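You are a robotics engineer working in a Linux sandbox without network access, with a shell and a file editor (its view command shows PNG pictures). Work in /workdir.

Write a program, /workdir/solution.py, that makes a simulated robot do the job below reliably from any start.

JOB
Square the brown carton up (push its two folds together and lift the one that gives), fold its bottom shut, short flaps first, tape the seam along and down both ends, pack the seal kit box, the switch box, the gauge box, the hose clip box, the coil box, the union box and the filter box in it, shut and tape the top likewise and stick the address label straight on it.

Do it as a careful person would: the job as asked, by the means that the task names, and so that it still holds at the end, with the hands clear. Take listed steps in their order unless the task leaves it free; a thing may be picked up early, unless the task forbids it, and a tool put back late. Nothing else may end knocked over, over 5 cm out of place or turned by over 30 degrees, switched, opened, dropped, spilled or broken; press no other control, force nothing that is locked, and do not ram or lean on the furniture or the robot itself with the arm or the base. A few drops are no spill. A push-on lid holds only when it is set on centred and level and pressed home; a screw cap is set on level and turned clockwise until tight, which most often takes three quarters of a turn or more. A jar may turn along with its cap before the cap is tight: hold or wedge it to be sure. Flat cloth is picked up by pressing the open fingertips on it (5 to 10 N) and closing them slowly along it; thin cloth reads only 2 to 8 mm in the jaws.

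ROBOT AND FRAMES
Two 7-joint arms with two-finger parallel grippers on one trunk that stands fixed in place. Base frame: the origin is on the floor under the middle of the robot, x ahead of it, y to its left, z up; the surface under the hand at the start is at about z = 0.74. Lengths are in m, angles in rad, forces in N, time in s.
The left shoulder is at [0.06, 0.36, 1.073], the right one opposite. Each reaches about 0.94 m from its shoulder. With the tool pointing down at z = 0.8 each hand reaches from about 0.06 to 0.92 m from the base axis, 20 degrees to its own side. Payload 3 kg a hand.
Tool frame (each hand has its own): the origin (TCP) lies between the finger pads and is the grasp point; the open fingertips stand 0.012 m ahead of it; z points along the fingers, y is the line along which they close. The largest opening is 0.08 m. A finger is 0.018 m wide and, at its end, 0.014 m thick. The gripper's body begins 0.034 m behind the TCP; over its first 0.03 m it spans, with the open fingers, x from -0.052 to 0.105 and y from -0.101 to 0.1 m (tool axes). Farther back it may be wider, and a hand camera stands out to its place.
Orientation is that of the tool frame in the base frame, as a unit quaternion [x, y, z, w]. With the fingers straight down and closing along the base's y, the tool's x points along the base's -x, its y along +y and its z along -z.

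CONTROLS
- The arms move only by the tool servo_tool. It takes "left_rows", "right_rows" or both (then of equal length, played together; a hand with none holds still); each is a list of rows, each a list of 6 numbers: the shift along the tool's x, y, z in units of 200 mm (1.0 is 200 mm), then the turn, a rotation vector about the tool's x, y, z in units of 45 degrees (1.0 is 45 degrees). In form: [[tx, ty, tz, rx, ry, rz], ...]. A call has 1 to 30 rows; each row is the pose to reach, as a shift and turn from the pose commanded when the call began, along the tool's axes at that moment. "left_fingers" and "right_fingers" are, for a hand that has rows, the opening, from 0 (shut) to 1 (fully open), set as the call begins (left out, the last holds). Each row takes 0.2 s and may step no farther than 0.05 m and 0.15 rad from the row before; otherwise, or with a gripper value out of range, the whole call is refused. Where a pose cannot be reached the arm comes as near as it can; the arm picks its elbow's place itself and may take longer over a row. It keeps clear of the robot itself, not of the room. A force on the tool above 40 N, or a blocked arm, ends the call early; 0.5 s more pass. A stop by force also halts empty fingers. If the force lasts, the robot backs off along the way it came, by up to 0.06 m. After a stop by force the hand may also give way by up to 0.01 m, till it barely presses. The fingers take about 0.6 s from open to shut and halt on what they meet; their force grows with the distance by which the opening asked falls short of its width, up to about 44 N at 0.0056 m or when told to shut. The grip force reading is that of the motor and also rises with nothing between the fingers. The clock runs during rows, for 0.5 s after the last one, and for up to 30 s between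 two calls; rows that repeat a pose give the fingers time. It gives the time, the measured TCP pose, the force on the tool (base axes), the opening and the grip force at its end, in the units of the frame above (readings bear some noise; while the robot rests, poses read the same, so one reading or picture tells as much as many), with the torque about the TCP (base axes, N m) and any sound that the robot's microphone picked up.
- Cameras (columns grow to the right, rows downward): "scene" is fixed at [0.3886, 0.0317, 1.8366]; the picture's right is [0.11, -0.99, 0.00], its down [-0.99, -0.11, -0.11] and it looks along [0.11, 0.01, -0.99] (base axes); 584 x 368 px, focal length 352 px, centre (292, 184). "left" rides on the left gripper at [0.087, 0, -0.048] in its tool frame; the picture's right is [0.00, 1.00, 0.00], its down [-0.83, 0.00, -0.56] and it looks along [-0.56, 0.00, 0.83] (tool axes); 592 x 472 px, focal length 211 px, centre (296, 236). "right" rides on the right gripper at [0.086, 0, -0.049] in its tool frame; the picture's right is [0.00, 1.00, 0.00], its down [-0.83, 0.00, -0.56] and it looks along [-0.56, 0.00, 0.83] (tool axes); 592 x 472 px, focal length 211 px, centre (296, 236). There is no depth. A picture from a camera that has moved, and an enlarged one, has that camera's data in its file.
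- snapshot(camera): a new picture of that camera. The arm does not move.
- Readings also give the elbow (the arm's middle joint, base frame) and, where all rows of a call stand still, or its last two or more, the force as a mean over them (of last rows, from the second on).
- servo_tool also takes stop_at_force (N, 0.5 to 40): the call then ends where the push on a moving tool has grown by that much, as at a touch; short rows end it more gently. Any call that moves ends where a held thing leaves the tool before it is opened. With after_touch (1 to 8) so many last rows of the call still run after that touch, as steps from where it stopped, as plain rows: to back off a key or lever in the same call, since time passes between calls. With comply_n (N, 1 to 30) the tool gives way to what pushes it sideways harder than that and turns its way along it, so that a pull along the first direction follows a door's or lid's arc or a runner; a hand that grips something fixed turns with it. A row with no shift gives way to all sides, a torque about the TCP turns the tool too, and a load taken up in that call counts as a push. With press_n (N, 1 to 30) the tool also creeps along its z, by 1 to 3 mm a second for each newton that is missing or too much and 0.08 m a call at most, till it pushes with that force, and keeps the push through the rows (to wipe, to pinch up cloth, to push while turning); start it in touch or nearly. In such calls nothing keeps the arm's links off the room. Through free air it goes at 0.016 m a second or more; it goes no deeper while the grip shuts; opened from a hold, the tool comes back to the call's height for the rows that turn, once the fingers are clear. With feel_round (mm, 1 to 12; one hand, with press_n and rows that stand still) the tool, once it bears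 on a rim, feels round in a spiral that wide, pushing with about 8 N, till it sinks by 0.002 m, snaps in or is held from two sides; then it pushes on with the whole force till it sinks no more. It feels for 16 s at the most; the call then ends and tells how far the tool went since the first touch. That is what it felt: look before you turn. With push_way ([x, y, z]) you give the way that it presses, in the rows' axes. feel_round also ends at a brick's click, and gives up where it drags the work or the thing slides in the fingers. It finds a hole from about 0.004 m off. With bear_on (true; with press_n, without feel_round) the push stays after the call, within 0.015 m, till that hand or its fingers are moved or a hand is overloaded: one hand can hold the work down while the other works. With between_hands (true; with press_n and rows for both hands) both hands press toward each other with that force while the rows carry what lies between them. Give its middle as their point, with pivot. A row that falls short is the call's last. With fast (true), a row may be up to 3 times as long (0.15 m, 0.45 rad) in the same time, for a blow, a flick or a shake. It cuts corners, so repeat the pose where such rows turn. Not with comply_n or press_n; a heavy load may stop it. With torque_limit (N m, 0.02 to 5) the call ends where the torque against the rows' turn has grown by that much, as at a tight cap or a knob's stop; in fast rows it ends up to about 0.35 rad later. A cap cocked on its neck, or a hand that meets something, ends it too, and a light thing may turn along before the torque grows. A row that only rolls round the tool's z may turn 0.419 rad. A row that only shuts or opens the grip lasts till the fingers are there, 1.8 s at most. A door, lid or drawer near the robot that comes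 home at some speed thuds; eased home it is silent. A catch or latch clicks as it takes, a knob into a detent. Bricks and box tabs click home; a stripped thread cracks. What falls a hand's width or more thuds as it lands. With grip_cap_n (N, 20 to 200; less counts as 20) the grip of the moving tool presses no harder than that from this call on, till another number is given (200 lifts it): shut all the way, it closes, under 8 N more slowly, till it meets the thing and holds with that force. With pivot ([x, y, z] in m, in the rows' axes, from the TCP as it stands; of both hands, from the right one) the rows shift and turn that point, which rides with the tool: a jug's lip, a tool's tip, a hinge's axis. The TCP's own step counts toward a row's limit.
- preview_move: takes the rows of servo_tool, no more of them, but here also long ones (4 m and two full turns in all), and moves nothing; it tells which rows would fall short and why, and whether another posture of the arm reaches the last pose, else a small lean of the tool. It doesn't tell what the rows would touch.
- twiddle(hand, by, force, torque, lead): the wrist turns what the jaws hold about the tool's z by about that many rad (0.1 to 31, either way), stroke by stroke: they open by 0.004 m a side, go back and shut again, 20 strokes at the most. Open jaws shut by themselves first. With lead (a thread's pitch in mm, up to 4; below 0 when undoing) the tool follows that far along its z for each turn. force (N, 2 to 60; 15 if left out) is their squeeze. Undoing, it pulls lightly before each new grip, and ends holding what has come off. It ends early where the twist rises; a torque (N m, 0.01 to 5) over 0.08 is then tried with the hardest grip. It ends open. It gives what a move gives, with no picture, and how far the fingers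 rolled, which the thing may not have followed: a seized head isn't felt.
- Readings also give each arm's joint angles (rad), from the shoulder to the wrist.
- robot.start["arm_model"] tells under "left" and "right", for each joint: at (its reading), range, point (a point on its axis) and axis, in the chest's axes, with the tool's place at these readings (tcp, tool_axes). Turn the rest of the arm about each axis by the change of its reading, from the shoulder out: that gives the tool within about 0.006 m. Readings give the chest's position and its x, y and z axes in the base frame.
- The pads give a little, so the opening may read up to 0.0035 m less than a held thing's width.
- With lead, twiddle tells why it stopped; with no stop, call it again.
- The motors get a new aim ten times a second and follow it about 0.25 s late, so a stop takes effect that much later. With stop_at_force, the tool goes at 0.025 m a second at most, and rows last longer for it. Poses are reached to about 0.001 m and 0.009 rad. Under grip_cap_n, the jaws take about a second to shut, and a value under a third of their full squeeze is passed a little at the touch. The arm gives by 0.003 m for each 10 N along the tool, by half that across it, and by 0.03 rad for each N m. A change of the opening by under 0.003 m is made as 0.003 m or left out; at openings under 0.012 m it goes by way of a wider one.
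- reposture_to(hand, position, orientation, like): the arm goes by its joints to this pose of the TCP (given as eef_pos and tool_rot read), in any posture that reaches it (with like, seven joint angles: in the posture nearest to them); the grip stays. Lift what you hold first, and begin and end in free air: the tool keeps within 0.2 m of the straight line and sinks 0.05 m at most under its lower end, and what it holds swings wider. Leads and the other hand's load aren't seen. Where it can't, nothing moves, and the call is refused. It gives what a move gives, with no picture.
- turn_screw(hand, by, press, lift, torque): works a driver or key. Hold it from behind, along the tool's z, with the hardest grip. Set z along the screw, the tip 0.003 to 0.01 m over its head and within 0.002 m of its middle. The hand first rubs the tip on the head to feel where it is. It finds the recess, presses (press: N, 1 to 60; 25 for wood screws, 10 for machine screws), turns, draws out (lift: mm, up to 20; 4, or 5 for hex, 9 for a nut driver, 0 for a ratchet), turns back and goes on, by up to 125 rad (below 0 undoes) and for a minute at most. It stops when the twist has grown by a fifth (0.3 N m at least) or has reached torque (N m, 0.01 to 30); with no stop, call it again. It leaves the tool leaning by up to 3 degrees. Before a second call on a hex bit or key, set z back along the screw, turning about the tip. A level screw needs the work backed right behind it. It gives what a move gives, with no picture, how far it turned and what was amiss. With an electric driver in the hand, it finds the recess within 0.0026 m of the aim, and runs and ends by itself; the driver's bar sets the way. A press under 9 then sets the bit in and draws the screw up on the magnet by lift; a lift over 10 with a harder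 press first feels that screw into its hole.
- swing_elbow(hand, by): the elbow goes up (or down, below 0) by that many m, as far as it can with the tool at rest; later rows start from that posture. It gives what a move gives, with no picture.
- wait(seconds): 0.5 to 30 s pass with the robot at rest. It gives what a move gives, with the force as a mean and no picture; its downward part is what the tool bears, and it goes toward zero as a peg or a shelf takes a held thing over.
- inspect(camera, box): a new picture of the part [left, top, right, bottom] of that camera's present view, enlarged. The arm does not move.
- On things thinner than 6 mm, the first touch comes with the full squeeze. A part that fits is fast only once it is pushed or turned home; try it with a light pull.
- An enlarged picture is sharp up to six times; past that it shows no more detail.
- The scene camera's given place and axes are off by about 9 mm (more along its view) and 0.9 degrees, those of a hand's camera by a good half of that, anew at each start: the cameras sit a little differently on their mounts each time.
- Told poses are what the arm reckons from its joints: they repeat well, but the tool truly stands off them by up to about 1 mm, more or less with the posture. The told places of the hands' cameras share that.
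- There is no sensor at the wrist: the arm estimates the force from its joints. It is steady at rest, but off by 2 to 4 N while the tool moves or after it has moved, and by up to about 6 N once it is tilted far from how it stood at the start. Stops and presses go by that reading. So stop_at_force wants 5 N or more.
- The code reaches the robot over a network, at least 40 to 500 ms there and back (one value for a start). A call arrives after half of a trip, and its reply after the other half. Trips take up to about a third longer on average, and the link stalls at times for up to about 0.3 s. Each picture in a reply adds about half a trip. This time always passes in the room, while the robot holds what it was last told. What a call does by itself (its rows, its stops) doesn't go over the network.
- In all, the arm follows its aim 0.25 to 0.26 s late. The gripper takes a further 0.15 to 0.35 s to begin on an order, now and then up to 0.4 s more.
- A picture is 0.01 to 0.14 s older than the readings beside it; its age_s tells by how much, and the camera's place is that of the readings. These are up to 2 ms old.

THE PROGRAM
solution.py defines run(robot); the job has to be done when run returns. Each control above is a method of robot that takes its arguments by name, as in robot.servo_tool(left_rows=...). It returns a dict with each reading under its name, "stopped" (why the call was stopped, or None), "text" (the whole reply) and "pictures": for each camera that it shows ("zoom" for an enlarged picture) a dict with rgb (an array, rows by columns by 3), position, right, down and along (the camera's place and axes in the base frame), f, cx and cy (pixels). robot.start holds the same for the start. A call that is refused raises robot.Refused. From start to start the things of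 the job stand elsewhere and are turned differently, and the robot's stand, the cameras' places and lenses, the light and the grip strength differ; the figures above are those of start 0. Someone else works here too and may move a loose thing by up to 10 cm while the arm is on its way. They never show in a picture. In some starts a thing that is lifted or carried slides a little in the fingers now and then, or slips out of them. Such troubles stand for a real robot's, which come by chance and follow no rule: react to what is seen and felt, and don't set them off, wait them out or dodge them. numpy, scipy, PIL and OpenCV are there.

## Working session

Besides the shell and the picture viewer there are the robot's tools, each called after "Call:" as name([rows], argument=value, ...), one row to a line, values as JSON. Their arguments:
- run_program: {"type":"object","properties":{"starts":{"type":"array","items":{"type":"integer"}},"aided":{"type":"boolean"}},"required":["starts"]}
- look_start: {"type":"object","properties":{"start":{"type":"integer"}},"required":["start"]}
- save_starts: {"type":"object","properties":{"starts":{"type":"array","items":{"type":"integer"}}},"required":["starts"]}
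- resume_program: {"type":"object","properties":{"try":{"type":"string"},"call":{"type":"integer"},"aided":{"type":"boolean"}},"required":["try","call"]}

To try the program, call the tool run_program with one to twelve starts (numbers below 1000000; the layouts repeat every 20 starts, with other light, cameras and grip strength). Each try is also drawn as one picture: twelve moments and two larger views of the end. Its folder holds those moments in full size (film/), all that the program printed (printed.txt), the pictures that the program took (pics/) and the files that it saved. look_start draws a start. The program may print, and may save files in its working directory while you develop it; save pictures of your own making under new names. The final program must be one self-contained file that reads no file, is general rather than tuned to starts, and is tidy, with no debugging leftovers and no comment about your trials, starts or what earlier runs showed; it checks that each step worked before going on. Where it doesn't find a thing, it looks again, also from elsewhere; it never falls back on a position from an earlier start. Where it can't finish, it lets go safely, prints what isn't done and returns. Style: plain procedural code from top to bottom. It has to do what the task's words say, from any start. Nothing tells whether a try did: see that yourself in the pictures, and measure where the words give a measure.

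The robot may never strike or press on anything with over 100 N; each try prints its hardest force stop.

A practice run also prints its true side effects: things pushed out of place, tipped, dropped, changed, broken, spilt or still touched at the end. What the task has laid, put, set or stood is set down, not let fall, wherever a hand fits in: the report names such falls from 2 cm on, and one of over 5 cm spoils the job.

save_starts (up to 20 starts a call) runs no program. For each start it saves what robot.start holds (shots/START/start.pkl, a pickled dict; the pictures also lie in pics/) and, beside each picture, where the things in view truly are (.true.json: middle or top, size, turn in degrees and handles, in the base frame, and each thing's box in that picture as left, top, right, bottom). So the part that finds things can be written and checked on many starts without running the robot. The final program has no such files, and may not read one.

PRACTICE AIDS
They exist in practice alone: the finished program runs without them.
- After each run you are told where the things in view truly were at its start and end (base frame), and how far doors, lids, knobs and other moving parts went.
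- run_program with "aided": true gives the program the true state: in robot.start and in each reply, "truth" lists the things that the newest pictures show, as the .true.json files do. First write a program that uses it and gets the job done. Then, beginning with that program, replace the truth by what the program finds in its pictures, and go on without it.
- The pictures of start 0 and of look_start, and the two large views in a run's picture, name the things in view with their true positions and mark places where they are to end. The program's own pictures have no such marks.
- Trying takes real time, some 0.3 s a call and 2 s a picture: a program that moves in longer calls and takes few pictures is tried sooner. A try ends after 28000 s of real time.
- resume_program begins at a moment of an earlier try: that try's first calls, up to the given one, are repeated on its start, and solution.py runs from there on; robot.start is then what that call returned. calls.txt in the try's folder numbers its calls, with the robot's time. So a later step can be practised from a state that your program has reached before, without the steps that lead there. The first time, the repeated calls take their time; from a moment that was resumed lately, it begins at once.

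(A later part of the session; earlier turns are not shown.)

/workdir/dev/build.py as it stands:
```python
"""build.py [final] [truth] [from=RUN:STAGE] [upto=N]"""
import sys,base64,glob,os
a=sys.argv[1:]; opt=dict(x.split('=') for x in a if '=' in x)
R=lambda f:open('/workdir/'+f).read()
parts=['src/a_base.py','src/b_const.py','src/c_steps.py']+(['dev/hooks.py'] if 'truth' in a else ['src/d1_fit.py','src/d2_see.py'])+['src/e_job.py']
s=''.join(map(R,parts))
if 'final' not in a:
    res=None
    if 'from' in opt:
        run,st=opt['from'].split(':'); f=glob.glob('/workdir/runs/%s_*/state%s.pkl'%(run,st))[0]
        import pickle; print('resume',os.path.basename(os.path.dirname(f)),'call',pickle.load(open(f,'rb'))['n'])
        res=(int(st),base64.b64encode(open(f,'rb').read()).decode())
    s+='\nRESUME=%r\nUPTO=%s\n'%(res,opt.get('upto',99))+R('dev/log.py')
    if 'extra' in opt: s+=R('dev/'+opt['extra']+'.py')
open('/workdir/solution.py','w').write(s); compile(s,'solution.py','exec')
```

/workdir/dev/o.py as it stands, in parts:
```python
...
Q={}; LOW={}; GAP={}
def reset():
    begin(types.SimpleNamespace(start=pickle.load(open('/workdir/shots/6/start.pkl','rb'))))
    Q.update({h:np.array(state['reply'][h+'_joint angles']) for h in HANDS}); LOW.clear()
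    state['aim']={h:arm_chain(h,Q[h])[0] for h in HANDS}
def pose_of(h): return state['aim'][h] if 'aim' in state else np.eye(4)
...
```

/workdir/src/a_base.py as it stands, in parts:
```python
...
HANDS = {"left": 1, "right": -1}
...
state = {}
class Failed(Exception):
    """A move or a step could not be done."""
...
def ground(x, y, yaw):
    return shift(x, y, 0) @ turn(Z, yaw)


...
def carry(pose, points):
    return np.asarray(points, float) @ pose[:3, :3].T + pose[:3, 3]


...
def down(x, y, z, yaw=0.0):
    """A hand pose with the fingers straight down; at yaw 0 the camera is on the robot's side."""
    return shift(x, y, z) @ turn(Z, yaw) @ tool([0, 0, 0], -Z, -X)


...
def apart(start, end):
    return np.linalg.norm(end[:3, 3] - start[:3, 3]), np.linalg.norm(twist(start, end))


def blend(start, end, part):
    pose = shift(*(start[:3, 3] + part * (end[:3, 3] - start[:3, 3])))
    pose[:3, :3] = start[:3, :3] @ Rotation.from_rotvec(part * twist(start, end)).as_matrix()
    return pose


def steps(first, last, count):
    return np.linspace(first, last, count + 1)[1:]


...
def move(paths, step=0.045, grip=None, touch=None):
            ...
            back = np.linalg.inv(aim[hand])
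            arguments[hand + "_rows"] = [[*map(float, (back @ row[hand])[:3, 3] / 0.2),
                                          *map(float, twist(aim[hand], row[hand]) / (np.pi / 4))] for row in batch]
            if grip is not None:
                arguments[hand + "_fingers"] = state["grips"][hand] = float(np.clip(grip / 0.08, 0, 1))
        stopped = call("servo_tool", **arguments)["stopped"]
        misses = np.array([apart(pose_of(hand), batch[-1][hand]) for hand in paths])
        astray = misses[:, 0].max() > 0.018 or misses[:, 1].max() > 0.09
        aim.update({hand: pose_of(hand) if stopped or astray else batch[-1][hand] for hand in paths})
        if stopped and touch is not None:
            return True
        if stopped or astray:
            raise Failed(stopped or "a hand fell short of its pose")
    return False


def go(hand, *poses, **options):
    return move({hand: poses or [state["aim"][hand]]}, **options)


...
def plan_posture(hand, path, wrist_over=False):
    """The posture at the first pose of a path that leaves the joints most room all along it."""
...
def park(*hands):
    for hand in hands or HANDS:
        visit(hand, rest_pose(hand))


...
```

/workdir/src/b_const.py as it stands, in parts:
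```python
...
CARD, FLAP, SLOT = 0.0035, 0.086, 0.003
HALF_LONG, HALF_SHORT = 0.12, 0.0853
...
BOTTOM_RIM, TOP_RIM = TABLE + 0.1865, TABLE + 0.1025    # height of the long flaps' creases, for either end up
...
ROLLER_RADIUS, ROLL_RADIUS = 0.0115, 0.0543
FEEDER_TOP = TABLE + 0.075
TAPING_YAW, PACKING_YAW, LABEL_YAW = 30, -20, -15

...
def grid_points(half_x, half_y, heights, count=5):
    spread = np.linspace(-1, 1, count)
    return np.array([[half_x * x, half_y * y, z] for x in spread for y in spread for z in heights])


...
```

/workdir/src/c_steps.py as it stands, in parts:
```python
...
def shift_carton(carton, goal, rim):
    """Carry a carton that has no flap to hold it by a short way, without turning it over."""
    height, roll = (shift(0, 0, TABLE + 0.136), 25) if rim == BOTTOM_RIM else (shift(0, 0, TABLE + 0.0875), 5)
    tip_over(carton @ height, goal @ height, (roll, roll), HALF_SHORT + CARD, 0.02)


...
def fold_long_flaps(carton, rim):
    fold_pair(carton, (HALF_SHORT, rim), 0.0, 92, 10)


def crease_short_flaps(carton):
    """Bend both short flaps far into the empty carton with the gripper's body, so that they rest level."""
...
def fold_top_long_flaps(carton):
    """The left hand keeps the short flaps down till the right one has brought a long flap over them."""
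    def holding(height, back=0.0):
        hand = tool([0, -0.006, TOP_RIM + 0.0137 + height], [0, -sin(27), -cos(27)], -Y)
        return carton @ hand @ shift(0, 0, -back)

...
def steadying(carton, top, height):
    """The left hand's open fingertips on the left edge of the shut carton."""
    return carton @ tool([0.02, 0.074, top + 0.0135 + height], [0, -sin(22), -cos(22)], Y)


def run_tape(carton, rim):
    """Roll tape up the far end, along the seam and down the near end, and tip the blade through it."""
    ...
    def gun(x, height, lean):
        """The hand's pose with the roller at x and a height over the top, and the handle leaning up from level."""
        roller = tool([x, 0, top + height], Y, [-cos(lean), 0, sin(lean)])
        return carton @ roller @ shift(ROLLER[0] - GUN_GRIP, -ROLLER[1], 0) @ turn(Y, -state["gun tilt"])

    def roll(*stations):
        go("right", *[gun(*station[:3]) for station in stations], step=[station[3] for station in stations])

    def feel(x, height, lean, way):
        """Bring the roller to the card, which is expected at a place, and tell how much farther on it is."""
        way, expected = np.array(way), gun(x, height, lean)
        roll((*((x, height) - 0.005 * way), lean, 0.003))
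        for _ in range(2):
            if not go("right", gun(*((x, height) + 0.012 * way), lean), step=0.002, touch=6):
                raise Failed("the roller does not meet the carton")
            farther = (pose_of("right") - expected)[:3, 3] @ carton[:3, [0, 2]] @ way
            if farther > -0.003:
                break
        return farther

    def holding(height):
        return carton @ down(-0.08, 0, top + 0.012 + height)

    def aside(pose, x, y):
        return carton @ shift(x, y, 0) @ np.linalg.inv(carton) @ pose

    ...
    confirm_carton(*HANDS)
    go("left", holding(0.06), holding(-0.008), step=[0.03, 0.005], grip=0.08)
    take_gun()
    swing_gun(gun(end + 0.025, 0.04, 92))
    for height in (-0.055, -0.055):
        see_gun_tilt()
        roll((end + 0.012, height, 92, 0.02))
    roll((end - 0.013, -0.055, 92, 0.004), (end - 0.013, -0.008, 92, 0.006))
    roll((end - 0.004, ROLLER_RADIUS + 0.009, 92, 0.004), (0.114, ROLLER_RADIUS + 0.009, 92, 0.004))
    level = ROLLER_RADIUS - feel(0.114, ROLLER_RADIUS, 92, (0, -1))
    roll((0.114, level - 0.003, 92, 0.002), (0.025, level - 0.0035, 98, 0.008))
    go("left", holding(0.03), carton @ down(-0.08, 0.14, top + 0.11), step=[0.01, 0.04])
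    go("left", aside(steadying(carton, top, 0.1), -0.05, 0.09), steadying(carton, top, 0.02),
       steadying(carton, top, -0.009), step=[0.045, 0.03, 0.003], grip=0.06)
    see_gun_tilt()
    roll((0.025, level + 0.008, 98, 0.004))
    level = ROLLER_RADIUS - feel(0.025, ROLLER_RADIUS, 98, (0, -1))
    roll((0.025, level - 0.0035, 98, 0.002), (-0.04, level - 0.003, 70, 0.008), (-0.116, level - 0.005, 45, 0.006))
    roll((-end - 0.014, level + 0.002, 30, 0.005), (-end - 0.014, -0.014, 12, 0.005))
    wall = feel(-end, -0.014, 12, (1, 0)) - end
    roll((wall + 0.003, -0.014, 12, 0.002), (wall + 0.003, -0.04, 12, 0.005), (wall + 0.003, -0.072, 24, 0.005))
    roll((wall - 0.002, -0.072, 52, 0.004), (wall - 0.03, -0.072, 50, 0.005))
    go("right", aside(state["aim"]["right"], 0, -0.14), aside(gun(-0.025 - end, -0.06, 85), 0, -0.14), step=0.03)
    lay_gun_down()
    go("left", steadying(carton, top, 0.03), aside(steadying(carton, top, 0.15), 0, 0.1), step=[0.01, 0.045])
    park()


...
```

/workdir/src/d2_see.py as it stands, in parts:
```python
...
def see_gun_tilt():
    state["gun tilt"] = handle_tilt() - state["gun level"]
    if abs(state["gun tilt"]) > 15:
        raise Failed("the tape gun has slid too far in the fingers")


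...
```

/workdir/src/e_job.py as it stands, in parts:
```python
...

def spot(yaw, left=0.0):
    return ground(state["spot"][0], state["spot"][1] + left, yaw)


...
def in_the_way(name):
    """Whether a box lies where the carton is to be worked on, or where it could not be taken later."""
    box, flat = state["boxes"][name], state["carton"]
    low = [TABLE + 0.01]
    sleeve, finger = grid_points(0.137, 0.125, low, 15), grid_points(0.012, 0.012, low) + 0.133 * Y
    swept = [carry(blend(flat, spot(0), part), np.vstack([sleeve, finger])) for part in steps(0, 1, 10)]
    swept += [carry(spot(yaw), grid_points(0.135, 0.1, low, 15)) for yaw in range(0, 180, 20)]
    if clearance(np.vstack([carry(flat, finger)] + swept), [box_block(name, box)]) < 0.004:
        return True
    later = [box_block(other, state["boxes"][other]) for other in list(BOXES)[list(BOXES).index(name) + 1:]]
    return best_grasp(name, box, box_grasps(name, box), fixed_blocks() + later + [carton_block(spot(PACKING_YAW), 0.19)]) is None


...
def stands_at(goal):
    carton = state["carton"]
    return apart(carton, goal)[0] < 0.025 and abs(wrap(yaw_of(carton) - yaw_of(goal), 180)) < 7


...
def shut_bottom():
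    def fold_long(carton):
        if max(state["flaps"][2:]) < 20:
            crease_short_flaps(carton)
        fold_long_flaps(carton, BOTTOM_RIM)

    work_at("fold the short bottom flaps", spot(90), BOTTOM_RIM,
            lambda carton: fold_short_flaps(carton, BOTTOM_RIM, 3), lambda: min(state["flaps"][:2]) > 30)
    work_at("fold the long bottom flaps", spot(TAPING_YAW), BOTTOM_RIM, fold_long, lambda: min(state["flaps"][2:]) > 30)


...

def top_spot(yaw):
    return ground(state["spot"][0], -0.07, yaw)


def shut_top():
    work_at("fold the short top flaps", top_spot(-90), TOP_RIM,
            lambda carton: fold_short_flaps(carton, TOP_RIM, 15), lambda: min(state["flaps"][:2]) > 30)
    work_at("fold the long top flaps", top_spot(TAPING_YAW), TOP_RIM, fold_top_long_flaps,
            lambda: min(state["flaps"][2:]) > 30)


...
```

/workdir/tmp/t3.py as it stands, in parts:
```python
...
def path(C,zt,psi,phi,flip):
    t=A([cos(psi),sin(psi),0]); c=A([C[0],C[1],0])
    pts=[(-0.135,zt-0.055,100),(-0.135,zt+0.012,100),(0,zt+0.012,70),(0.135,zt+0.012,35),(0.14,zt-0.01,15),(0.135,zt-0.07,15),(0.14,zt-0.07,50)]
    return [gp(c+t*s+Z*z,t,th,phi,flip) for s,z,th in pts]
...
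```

```bash
cd /workdir && cat > /tmp/c.py <<'EOF'
exec(open('/workdir/dev/o.py').read())
def low():
    r='/'.join('%5.2f'%LOW.get(h,(9,))[0] for h in HANDS); LOW.clear(); return r
_t=travel
def travel(h,*path,wrist_over=False):
    r,q=plan_posture(h,path,wrist_over)
    if q is None: LOW[h]=(-9,); return
    Q[h]=q; state['aim'][h]=path[0]
for sx,sy,yaws in ((0.48,-0.15,(36,42,48)),(0.48,-0.1,(36,42,48)),(0.5,-0.15,(30,36,42)),(0.52,-0.1,(25,30,36)),(0.54,-0.15,(25,30,36)),(0.54,-0.07,(20,25,30))):
  for yaw in yaws:
    reset(); dx=0; state.update(edge=0.364+dx,side=0.59,leaflet=0.824+dx,gun=ground(0.487+dx,-0.478,5),feeder=ground(0.79+dx,-0.3,0),spot=(sx,sy)); c=ground(sx,sy,yaw)
    o=[]
    state.update(lie='bottom up',carton=c); park(); crease_short_flaps(c); fold_long_flaps(c,BOTTOM_RIM); o.append('fold '+low()); run_tape(c,BOTTOM_RIM); o.append('tape '+low()); shift_carton(c,spot(0),BOTTOM_RIM); o.append('shift '+low())
    state.update(lie='upright'); fold_top_long_flaps(c); o.append('| fold '+low()); run_tape(c,TOP_RIM); o.append('tape '+low()); shift_carton(c,spot(-15),TOP_RIM); o.append('shift '+low())
    print(sx,sy,yaw,'col %.3f'%np.hypot(*(carry(c,[-0.435,0,0])[:2]-[0.06,-0.36])),*o,flush=True)
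EOF
time python3 /tmp/c.py
```

```text
0.48 -0.15 36 col 0.082 fold  0.06/ 0.45 tape  0.31/ 0.31 shift -0.01/ 0.45 | fold -0.02/ 0.45 tape  0.20/ 0.35 shift -9.00/ 0.33
0.48 -0.15 42 col 0.126 fold  0.05/ 0.45 tape  0.30/ 0.43 shift -9.00/ 0.45 | fold  0.07/ 0.45 tape  0.21/ 0.45 shift -9.00/ 0.33
0.48 -0.15 48 col 0.172 fold -0.00/ 0.45 tape  0.18/ 0.40 shift -9.00/ 0.45 | fold  0.16/ 0.39 tape  0.23/ 0.42 shift -0.15/ 0.33
0.48 -0.1 36 col 0.068 fold  0.10/ 0.45 tape  0.25/ 0.24 shift  0.05/ 0.45 | fold  0.20/ 0.45 tape  0.16/ 0.29 shift -0.01/ 0.27
0.48 -0.1 42 col 0.102 fold  0.02/ 0.45 tape  0.24/ 0.37 shift -9.00/ 0.45 | fold  0.20/ 0.45 tape  0.16/ 0.41 shift -9.00/ 0.27
0.48 -0.1 48 col 0.144 fold -0.02/ 0.45 tape  0.20/ 0.34 shift -9.00/ 0.45 | fold  0.08/ 0.40 tape  0.17/ 0.36 shift -9.00/ 0.27
0.5 -0.15 30 col 0.064 fold  0.17/ 0.45 tape  0.35/ 0.23 shift  0.17/ 0.45 | fold  0.12/ 0.45 tape  0.24/ 0.28 shift  0.10/ 0.38
0.5 -0.15 36 col 0.099 fold  0.08/ 0.45 tape  0.33/ 0.36 shift  0.00/ 0.45 | fold -0.04/ 0.45 tape  0.22/ 0.40 shift -9.00/ 0.38
0.5 -0.15 42 col 0.142 fold  0.04/ 0.45 tape  0.32/ 0.36 shift -9.00/ 0.45 | fold  0.00/ 0.42 tape  0.22/ 0.39 shift -9.00/ 0.38
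0.52 -0.1 25 col 0.101 fold  0.26/ 0.45 tape  0.37/ 0.11 shift  0.34/ 0.45 | fold  0.24/ 0.45 tape  0.27/ 0.18 shift  0.35/ 0.38
0.52 -0.1 30 col 0.093 fold  0.21/ 0.45 tape  0.34/ 0.22 shift  0.30/ 0.45 | fold  0.16/ 0.45 tape  0.24/ 0.28 shift  0.22/ 0.38
0.52 -0.1 36 col 0.108 fold  0.14/ 0.45 tape  0.31/ 0.27 shift  0.12/ 0.45 | fold  0.08/ 0.45 tape  0.20/ 0.31 shift  0.05/ 0.38
0.54 -0.15 25 col 0.090 fold  0.25/ 0.45 tape  0.43/ 0.23 shift  0.39/ 0.45 | fold  0.24/ 0.45 tape  0.32/ 0.29 shift  0.31/ 0.45
0.54 -0.15 30 col 0.104 fold  0.20/ 0.45 tape  0.40/ 0.29 shift  0.24/ 0.45 | fold  0.17/ 0.45 tape  0.29/ 0.33 shift  0.17/ 0.45
0.54 -0.15 36 col 0.136 fold  0.13/ 0.45 tape  0.38/ 0.19 shift  0.07/ 0.45 | fold  0.09/ 0.37 tape  0.27/ 0.24 shift  0.00/ 0.45
0.54 -0.07 20 col 0.158 fold  0.34/ 0.45 tape  0.42/ 0.05 shift  0.42/ 0.45 | fold  0.34/ 0.45 tape  0.34/ 0.14 shift  0.43/ 0.42
0.54 -0.07 25 col 0.136 fold  0.29/ 0.45 tape  0.38/ 0.14 shift  0.36/ 0.45 | fold  0.29/ 0.45 tape  0.29/ 0.22 shift  0.37/ 0.42
0.54 -0.07 30 col 0.126 fold  0.25/ 0.45 tape  0.35/ 0.19 shift  0.31/ 0.45 | fold  0.21/ 0.45 tape  0.25/ 0.24 shift  0.32/ 0.42
real	1m7.269s
user	1m6.594s
sys	0m0.142s
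```

View /workdir/runs/075_start6/film.png

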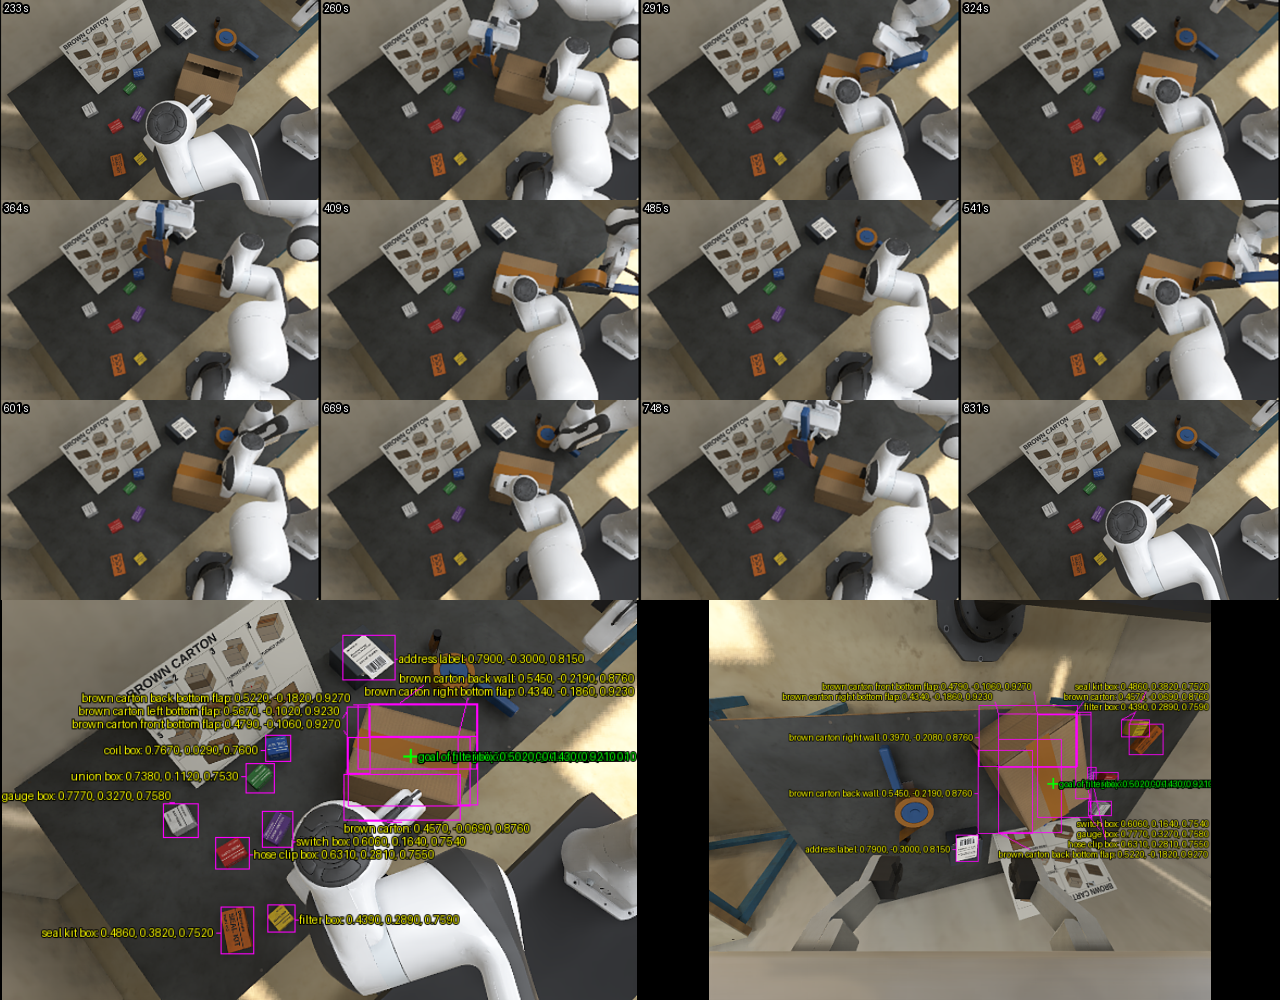

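```bash
cd /workdir && python3 - <<'EOF'
p='src/c_steps.py'; s=open(p).read()
old=s[s.index('    def feel(x, height'):s.index('    def holding(height):\n        return carton @ down(-0.08')]
new='''    def feel_top():
        """The roller's height when it just touches the top, which depends on where the handle is held."""
        for _ in range(2):
            if not go("right", gun(0.114, ROLLER_RADIUS - 0.01, 92), step=0.002, touch=6):
                raise Failed("the roller does not meet the carton")
            height = pose_of("right")[2, 3] - gun(0.114, 0, 92)[2, 3]
            if height < ROLLER_RADIUS + 0.005:
                break
        return height

'''
s=s.replace(old,new)
old=s[s.index('    roll((end - 0.004, ROLLER_RADIUS + 0.009'):s.index('    go("right", aside(state["aim"]["right"], 0, -0.14)')]
new='''    roll((end - 0.004, 0.022, 92, 0.004), (0.114, 0.022, 92, 0.004), (0.114, 0.018, 92, 0.002))
    level = feel_top()
    go("left", holding(-0.008), step=0.003)
    roll((0.114, level - 0.003, 92, 0.002), (0.025, level - 0.0035, 98, 0.008))
    go("left", holding(0.03), carton @ down(-0.08, 0.14, top + 0.11), step=[0.01, 0.04])
    go("left", aside(steadying(carton, top, 0.1), -0.05, 0.09), steadying(carton, top, 0.02),
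       steadying(carton, top, -0.011), step=[0.045, 0.03, 0.003], grip=0.06)
    see_gun_tilt()
    wall = -HALF_LONG - CARD - level
    roll((-0.04, level - 0.003, 70, 0.008), (-0.116, level - 0.005, 45, 0.006))
    roll((wall - 0.012, level + 0.002, 30, 0.005), (wall - 0.012, -0.014, 12, 0.005), (wall + 0.005, -0.014, 12, 0.003))
    roll((wall + 0.005, -0.04, 12, 0.005), (wall + 0.006, -0.072, 24, 0.005))
    roll((wall + 0.003, -0.072, 52, 0.004), (wall - 0.028, -0.072, 50, 0.005))
'''
s=s.replace(old,new)
open(p,'w').write(s)
p='src/a_base.py'; s=open(p).read()
s=s.replace('''        aim.update({hand: pose_of(hand) if stopped or astray else batch[-1][hand] for hand in paths})
''','''        aim.update({hand: pose_of(hand) for hand in (HANDS if stopped else paths)} if stopped or astray else batch[-1])
''')
open(p,'w').write(s)
p='src/b_const.py'; s=open(p).read()
s=s.replace('TAPING_YAW, PACKING_YAW, LABEL_YAW = 30, -20, -15','TAPING_X, TAPING_YAW, PACKING_YAW, LABEL_YAW = 0.545, 28, -20, -15')
open(p,'w').write(s)
p='src/e_job.py'; s=open(p).read()
s=s.replace('''def spot(yaw, left=0.0):
    return ground(state["spot"][0], state["spot"][1] + left, yaw)
''','''def spot(yaw):
    return ground(*state["spot"], yaw)


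def taping_spot():
    """Far enough out that the gun's handle stays clear of the arm's base."""
    return ground(TAPING_X, state["spot"][1], TAPING_YAW)
''')
s=s.replace('''def top_spot(yaw):
    return ground(state["spot"][0], -0.07, yaw)


def shut_top():
''','''def shut_top():
    state["spot"] = state["spot"][0], -0.08
''')
s=s.replace('top_spot(TAPING_YAW)','taping_spot()').replace('spot(TAPING_YAW)','taping_spot()').replace('top_spot(','spot(')
s=s.replace('''for yaw in range(0, 180, 20)]
''','''for yaw in range(0, 180, 20)]
    swept += [carry(blend(spot(yaw), taping_spot(), part), grid_points(0.135, 0.1, low, 15))
              for yaw in (0, 90) for part in steps(0, 1, 4)]
''')
s=s.replace('apart(carton, goal)[0] < 0.025','apart(carton, goal)[0] < 0.02')
open(p,'w').write(s)
EOF
cat > /tmp/c.py <<'EOF'
exec(open('/workdir/dev/o.py').read())
# rough table offsets per layout
OFF={}
for k in range(20):
    T=layout_things(k); B=np.array([t['centre'][:2] for n,t in T.items() if n.endswith('box')]); l=T['address label']['centre']; c=T['brown carton']['centre']
    print(k,np.array(l[:2])-[0.79,-0.3],np.array(c[:2])-[0.56,-0.015],B.mean(0)-[0.635,0.226])
EOF
python3 /tmp/c.py; grep -h "^table" runs/070*/printed.txt | cut -c1-80; ls -d runs/070*; python3 dev/build.py extra=gunlog
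```

```text
0 [ 0.03 -0.04] [ 0.09 -0.05] [-0.04 -0.05]
1 [-0.08  0.02] [-0.06 -0.02] [-0.16  0.03]
2 [ 0.05 -0.15] [ 0.05 -0.15] [ 0.05 -0.11]
3 [-0.01 -0.14] [-0.06 -0.16] [-0.11 -0.04]
4 [ 0.08 -0.01] [-0.06 -0.  ] [-0.01  0.01]
5 [-0.1  -0.05] [-0.1  -0.05] [-0.1  -0.02]
6 [0. 0.] [0. 0.] [-0.  0.]
7 [0.05 0.05] [0.05 0.05] [0.06 0.04]
8 [-0.04  0.02] [-0.02 -0.01] [-0.07  0.01]
9 [ 0.03 -0.1 ] [-0.   -0.11] [-0.   -0.06]
10 [ 0.01 -0.06] [-0.16 -0.11] [-0.11 -0.1 ]
11 [-0.05 -0.07] [-0.19 -0.1 ] [-0.13 -0.06]
12 [ 0.12 -0.01] [ 0.11 -0.08] [-0.01 -0.  ]
13 [-0.1  0. ] [-0.07 -0.04] [-0.15  0.04]
14 [0.12 0.09] [-0.01  0.03] [-0.02  0.12]
15 [ 0.  -0.1] [ 0.  -0.1] [-0.01 -0.05]
16 [-0.05  0.04] [-0.04 -0.06] [-0.09 -0.02]
17 [0.05 0.05] [0.05 0.05] [0.02 0.07]
18 [-0.01 -0.02] [-0.06 -0.04] [-0.07 -0.01]
19 [ 0.  -0.1] [ 0.  -0.1] [-0.02 -0.11]
table 0.36400000000000016 0.5480000000000009 0.8560000000000005 missing []
table 0.4120000000000002 0.44800000000000084 0.8760000000000006 missing []
table 0.4120000000000002 0.648000000000001 0.8760000000000006 missing []
table 0.36400000000000016 0.4960000000000009 0.8600000000000005 missing []
table 0.2720000000000001 0.47200000000000086 0.7280000000000004 missing ['gauge 
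table 0.4120000000000002 0.5480000000000009 0.8800000000000006 missing ['label']
table 0.36400000000000016 0.644000000000001 0.8440000000000005 missing ['label']
table 0.4120000000000002 0.572000000000001 0.8720000000000006 missing []
table 0.36800000000000016 0.5000000000000009 0.8240000000000005 missing ['label'
runs/070_start20
runs/070_start22
runs/070_start23
runs/070_start27
runs/070_start29
runs/070_start30
runs/070_start32
runs/070_start34
runs/070_start37
runs/070_start39
```

Call:
run_program(starts=[6], aided=true)

```text
start 6: the program ran to its end; ended at 1008 s after 465 calls; force stops 1, the hardest at 40 N; side effects: none; picture: runs/076_start6/film.png
truly, at the start (base frame, m): brown carton middle [0.56, -0.015, 0.742], turned -90.0 degrees; seal kit box middle [0.486, 0.382, 0.752], turned 154.0 degrees; brown carton inside top [0.515, -0.015, 0.828], turned -90.0 degrees; switch box middle [0.606, 0.164, 0.754], turned -69.0 degrees; gauge box middle [0.777, 0.327, 0.758], turned 170.0 degrees; hose clip box middle [0.631, 0.281, 0.755], turned 81.0 degrees; coil box middle [0.767, 0.029, 0.76], turned 60.0 degrees; union box middle [0.738, 0.112, 0.753], turned 97.0 degrees; filter box middle [0.439, 0.289, 0.759], turned 90.0 degrees; address label middle [0.79, -0.3, 0.815], turned -90.0 degrees; brown carton back top flap middle [0.654, -0.185, 0.752], turned to 0.0 degrees (shut 90.0, open 0.0); brown carton back wall middle [0.56, -0.185, 0.752], turned to 178.0 degrees (shut 90.0, open 0.0); brown carton back bottom flap middle [0.466, -0.185, 0.752], turned to 0.0 degrees (shut 90.0, open 0.0); label feeder middle [0.816, -0.3, 0.777], turned -90.0 degrees; blue tape gun middle [0.579, -0.453, 0.769], turned 5.0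 degrees; brown carton front top flap middle [0.654, -0.015, 0.742], turned to 0.0 degrees (shut 90.0, open 0.0)
truly, at the end (base frame, m): brown carton middle [0.48, -0.164, 0.792], turned 165.0 degrees; address label middle [0.494, -0.124, 0.845], turned -105.0 degrees; brown carton front top flap middle [0.491, -0.122, 0.843], turned to 90.0 degrees (shut 90.0, open 0.0); brown carton back top flap middle [0.51, -0.037, 0.843], turned to 90.0 degrees (shut 90.0, open 0.0); brown carton right top flap middle [0.425, -0.059, 0.839], turned to 89.7 degrees (shut 90.0, open 0.0); brown carton back wall middle [0.521, 0.005, 0.792], turned to 91.2 degrees (shut 90.0, open 0.0); brown carton left top flap middle [0.576, -0.101, 0.839], turned to 89.7 degrees (shut 90.0, open 0.0); brown carton right wall middle [0.383, -0.048, 0.792], turned to 88.8 degrees (shut 90.0, open 0.0)
truly, parts that move: brown carton back top flap turns from 90 (shut) to 0 (open) degrees: 0 at the start, -0.5 to 90.3 on the way, 90 at the end; brown carton back wall turns from 90 (shut) to 0 (open) degrees: 178 at the start, 45 to 178 on the way, 91.2 at the end; brown carton back bottom flap turns from 90 (shut) to 0 (open) degrees: 0 at the start, 0 to 90.3 on the way, 90 at the end; brown carton front top flap turns from 90 (shut) to 0 (open) degrees: 0 at the start, -0.4 to 90.3 on the way, 90 at the end; brown carton left top flap turns from 90 (shut) to 0 (open) degrees: 0 at the start, 0 to 106.1 on the way, 89.7 at the end; brown carton front bottom flap turns from 90 (shut) to 0 (open) degrees: 0 at the start, 0 to 90.3 on the way, 90 at the end; brown carton left bottom flap turns from 90 (shut) to 0 (open) degrees: 0 at the start, 0 to 147.5 on the way, 89.7 at the end; brown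 carton left wall turns from 90 (shut) to 0 (open) degrees: 2 at the start, 2 to 90.6 on the way, 88.8 at the end
.1  -0.01 -0.99] L 13.1 [2.3, -84.8] 0.2
      gun 390 roller [114.  -0.  17.] [54.  0. -1.] 90 F [ 0. -2. -5.] T [ 0.02 -0.01 -0.01] L 13.1 [2.3, -84.8] 0.2
      call 391 t=842 servo_tool: stopped in row 4 (right hand): the force on the tool changed by as much as was asked; the commanded   L [0.4791, -0.1291, 0.8572] [0.2, -2.1, 0.8] R [0.6801, -0.0033, 1.0365] [0.5, -0.2, 0.3]
      gun 391 roller [114.  -0.  14.] [54.  0.  0.] 90 F [ 0. -0.  0.] T [-0.03 -0.06  0.12] L 0.8 [2.3, -84.8] 0.2
      gun 393 roller [24. -0. 14.] [54.  1. -1.] 90 F [ 1.  1. 10.] T [-0.11 -0.15  0.46] L 13.2 [2.3, -84.8] 0.2
      gun 398 roller [-115.    0.   10.] [53. -0. -1.] 90 F [-1.  0.  2.] T [ 0.07 -0.16 -0.29] L 23.2 [2.3, -84.8] 0.2
      gun 400 roller [-138.    1.  -20.] [53.  0. -1.] 90 F [-12.  -1.  -3.] T [ 0.13 -0.23  1.05] L 22.6 [4.6, -85.0] 0.2
      gun 401 roller [-137.    1.  -77.] [54.  1. -1.] 90 F [-8. -0. -4.] T [ 0.03 -0.11  1.08] L 21.7 [4.6, -85.0] 0.2
      gun 402 roller [-165.    1.  -73.] [53.  1. -1.] 90 F [-1. -1. -4.] T [-0.12 -0.1   0.21] L 22.0 [6.8, -85.2] 0.2
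      gun 403 roller [-159. -140.  -61.] [54.  1. -1.] 90 F [-2.  0. -3.] T [-0.3  -0.32  0.11] L 21.7 [6.8, -85.2] 0.2
      gun 404 roller [ -67. -445.  -56.] [53.  1. -1.] 0 F [ 0.  1. -3.] T [ 0.29  0.36 -0.11] L 22.1 [6.8, -85.2] 0.2
      gun 405 roller [ -67. -444.  -67.] [53.  1. -1.] 0 F [ 0.  2. -3.] T [ 0.33  0.24 -0.12] L 21.6 [6.8, -85.2] 0.2
      call 406 t=894 servo_tool: stopped in row 5 (right hand): the force on the tool changed by as much as was asked; the commanded   L [0.5273, -0.0116, 0.8599] [0.0, -0.7, 2.8] R [0.5437, -0.4785, 0.7677] [-1.3, 0.0, -1.5]
      gun 406 roller [ -67. -445.  -78.] [54.  0. -1.] 0 F [-1.  1. -2.] T [ 0.28  0.11 -0.16] L 2.8 [6.8, -85.2] 0.2
    carton upright [ 0.55  -0.085 32.157] rack 91.1 [90. 90. 88. 88.] share 0.90 err [-47.1  70.3] 0.2
     tape True
== stage 10 sticking the label on: call 418 t=911
    carton upright [  0.501  -0.081 -15.004] rack 91.2 [88. 90. 85. 86.] share 0.97 err [21.7 82.9] -0.0
     label [ 0.791 -0.3   -0.146] err [ 0.9 -0.2] -0.1
    carton upright [  0.501  -0.082 -15.094] rack 91.3 [90. 90. 85. 86.] share 0.87 err [21.  82.5] -0.1
     label on carton True [ 0.005 -0.045 -0.263]
    carton upright [  0.501  -0.082 -15.101] rack 91.1 [90. 90. 85. 85.] share 0.87 err [21.2 82.5] -0.1
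     label on carton True [ 0.005 -0.045 -0.357]
The carton is packed, taped and labelled.
== end: call 465 t=1006
```

```bash
cd /workdir && ls && wc -l src/*.py dev/*.py
```

```text
dev
pics
runs
shots
solution.py
src
start0
tmp
   276 src/a_base.py
    72 src/b_const.py
   456 src/c_steps.py
   234 src/d1_fit.py
   262 src/d2_see.py
   322 src/e_job.py
    15 dev/build.py
    26 dev/collect.py
    13 dev/grid.py
    18 dev/gunlog.py
   116 dev/hooks.py
    14 dev/inhand.py
    53 dev/kin.py
    49 dev/kinlib.py
    28 dev/layouts.py
   132 dev/lib0.py
   256 dev/loc.py
   104 dev/log.py
    17 dev/mont.py
    45 dev/o.py
     7 dev/off.py
    22 dev/p1.py
    12 dev/p10.py
    25 dev/p11.py
     4 dev/p12.py
    12 dev/p13.py
    10 dev/p14.py
     5 dev/p15.py
     8 dev/p16.py
    50 dev/p17.py
    35 dev/p18.py
    33 dev/p19.py
    26 dev/p2.py
    60 dev/p20.py
    26 dev/p21.py
    50 dev/p22.py
    47 dev/p3.py
    18 dev/p4.py
    20 dev/p5.py
    16 dev/p6.py
    19 dev/p7.py
    18 dev/p8.py
     4 dev/p9.py
    18 dev/peek.py
    11 dev/pv.py
   176 dev/steps.py
    34 dev/tour.py
    13 dev/tri.py
    65 dev/v.py
  3352 total
```

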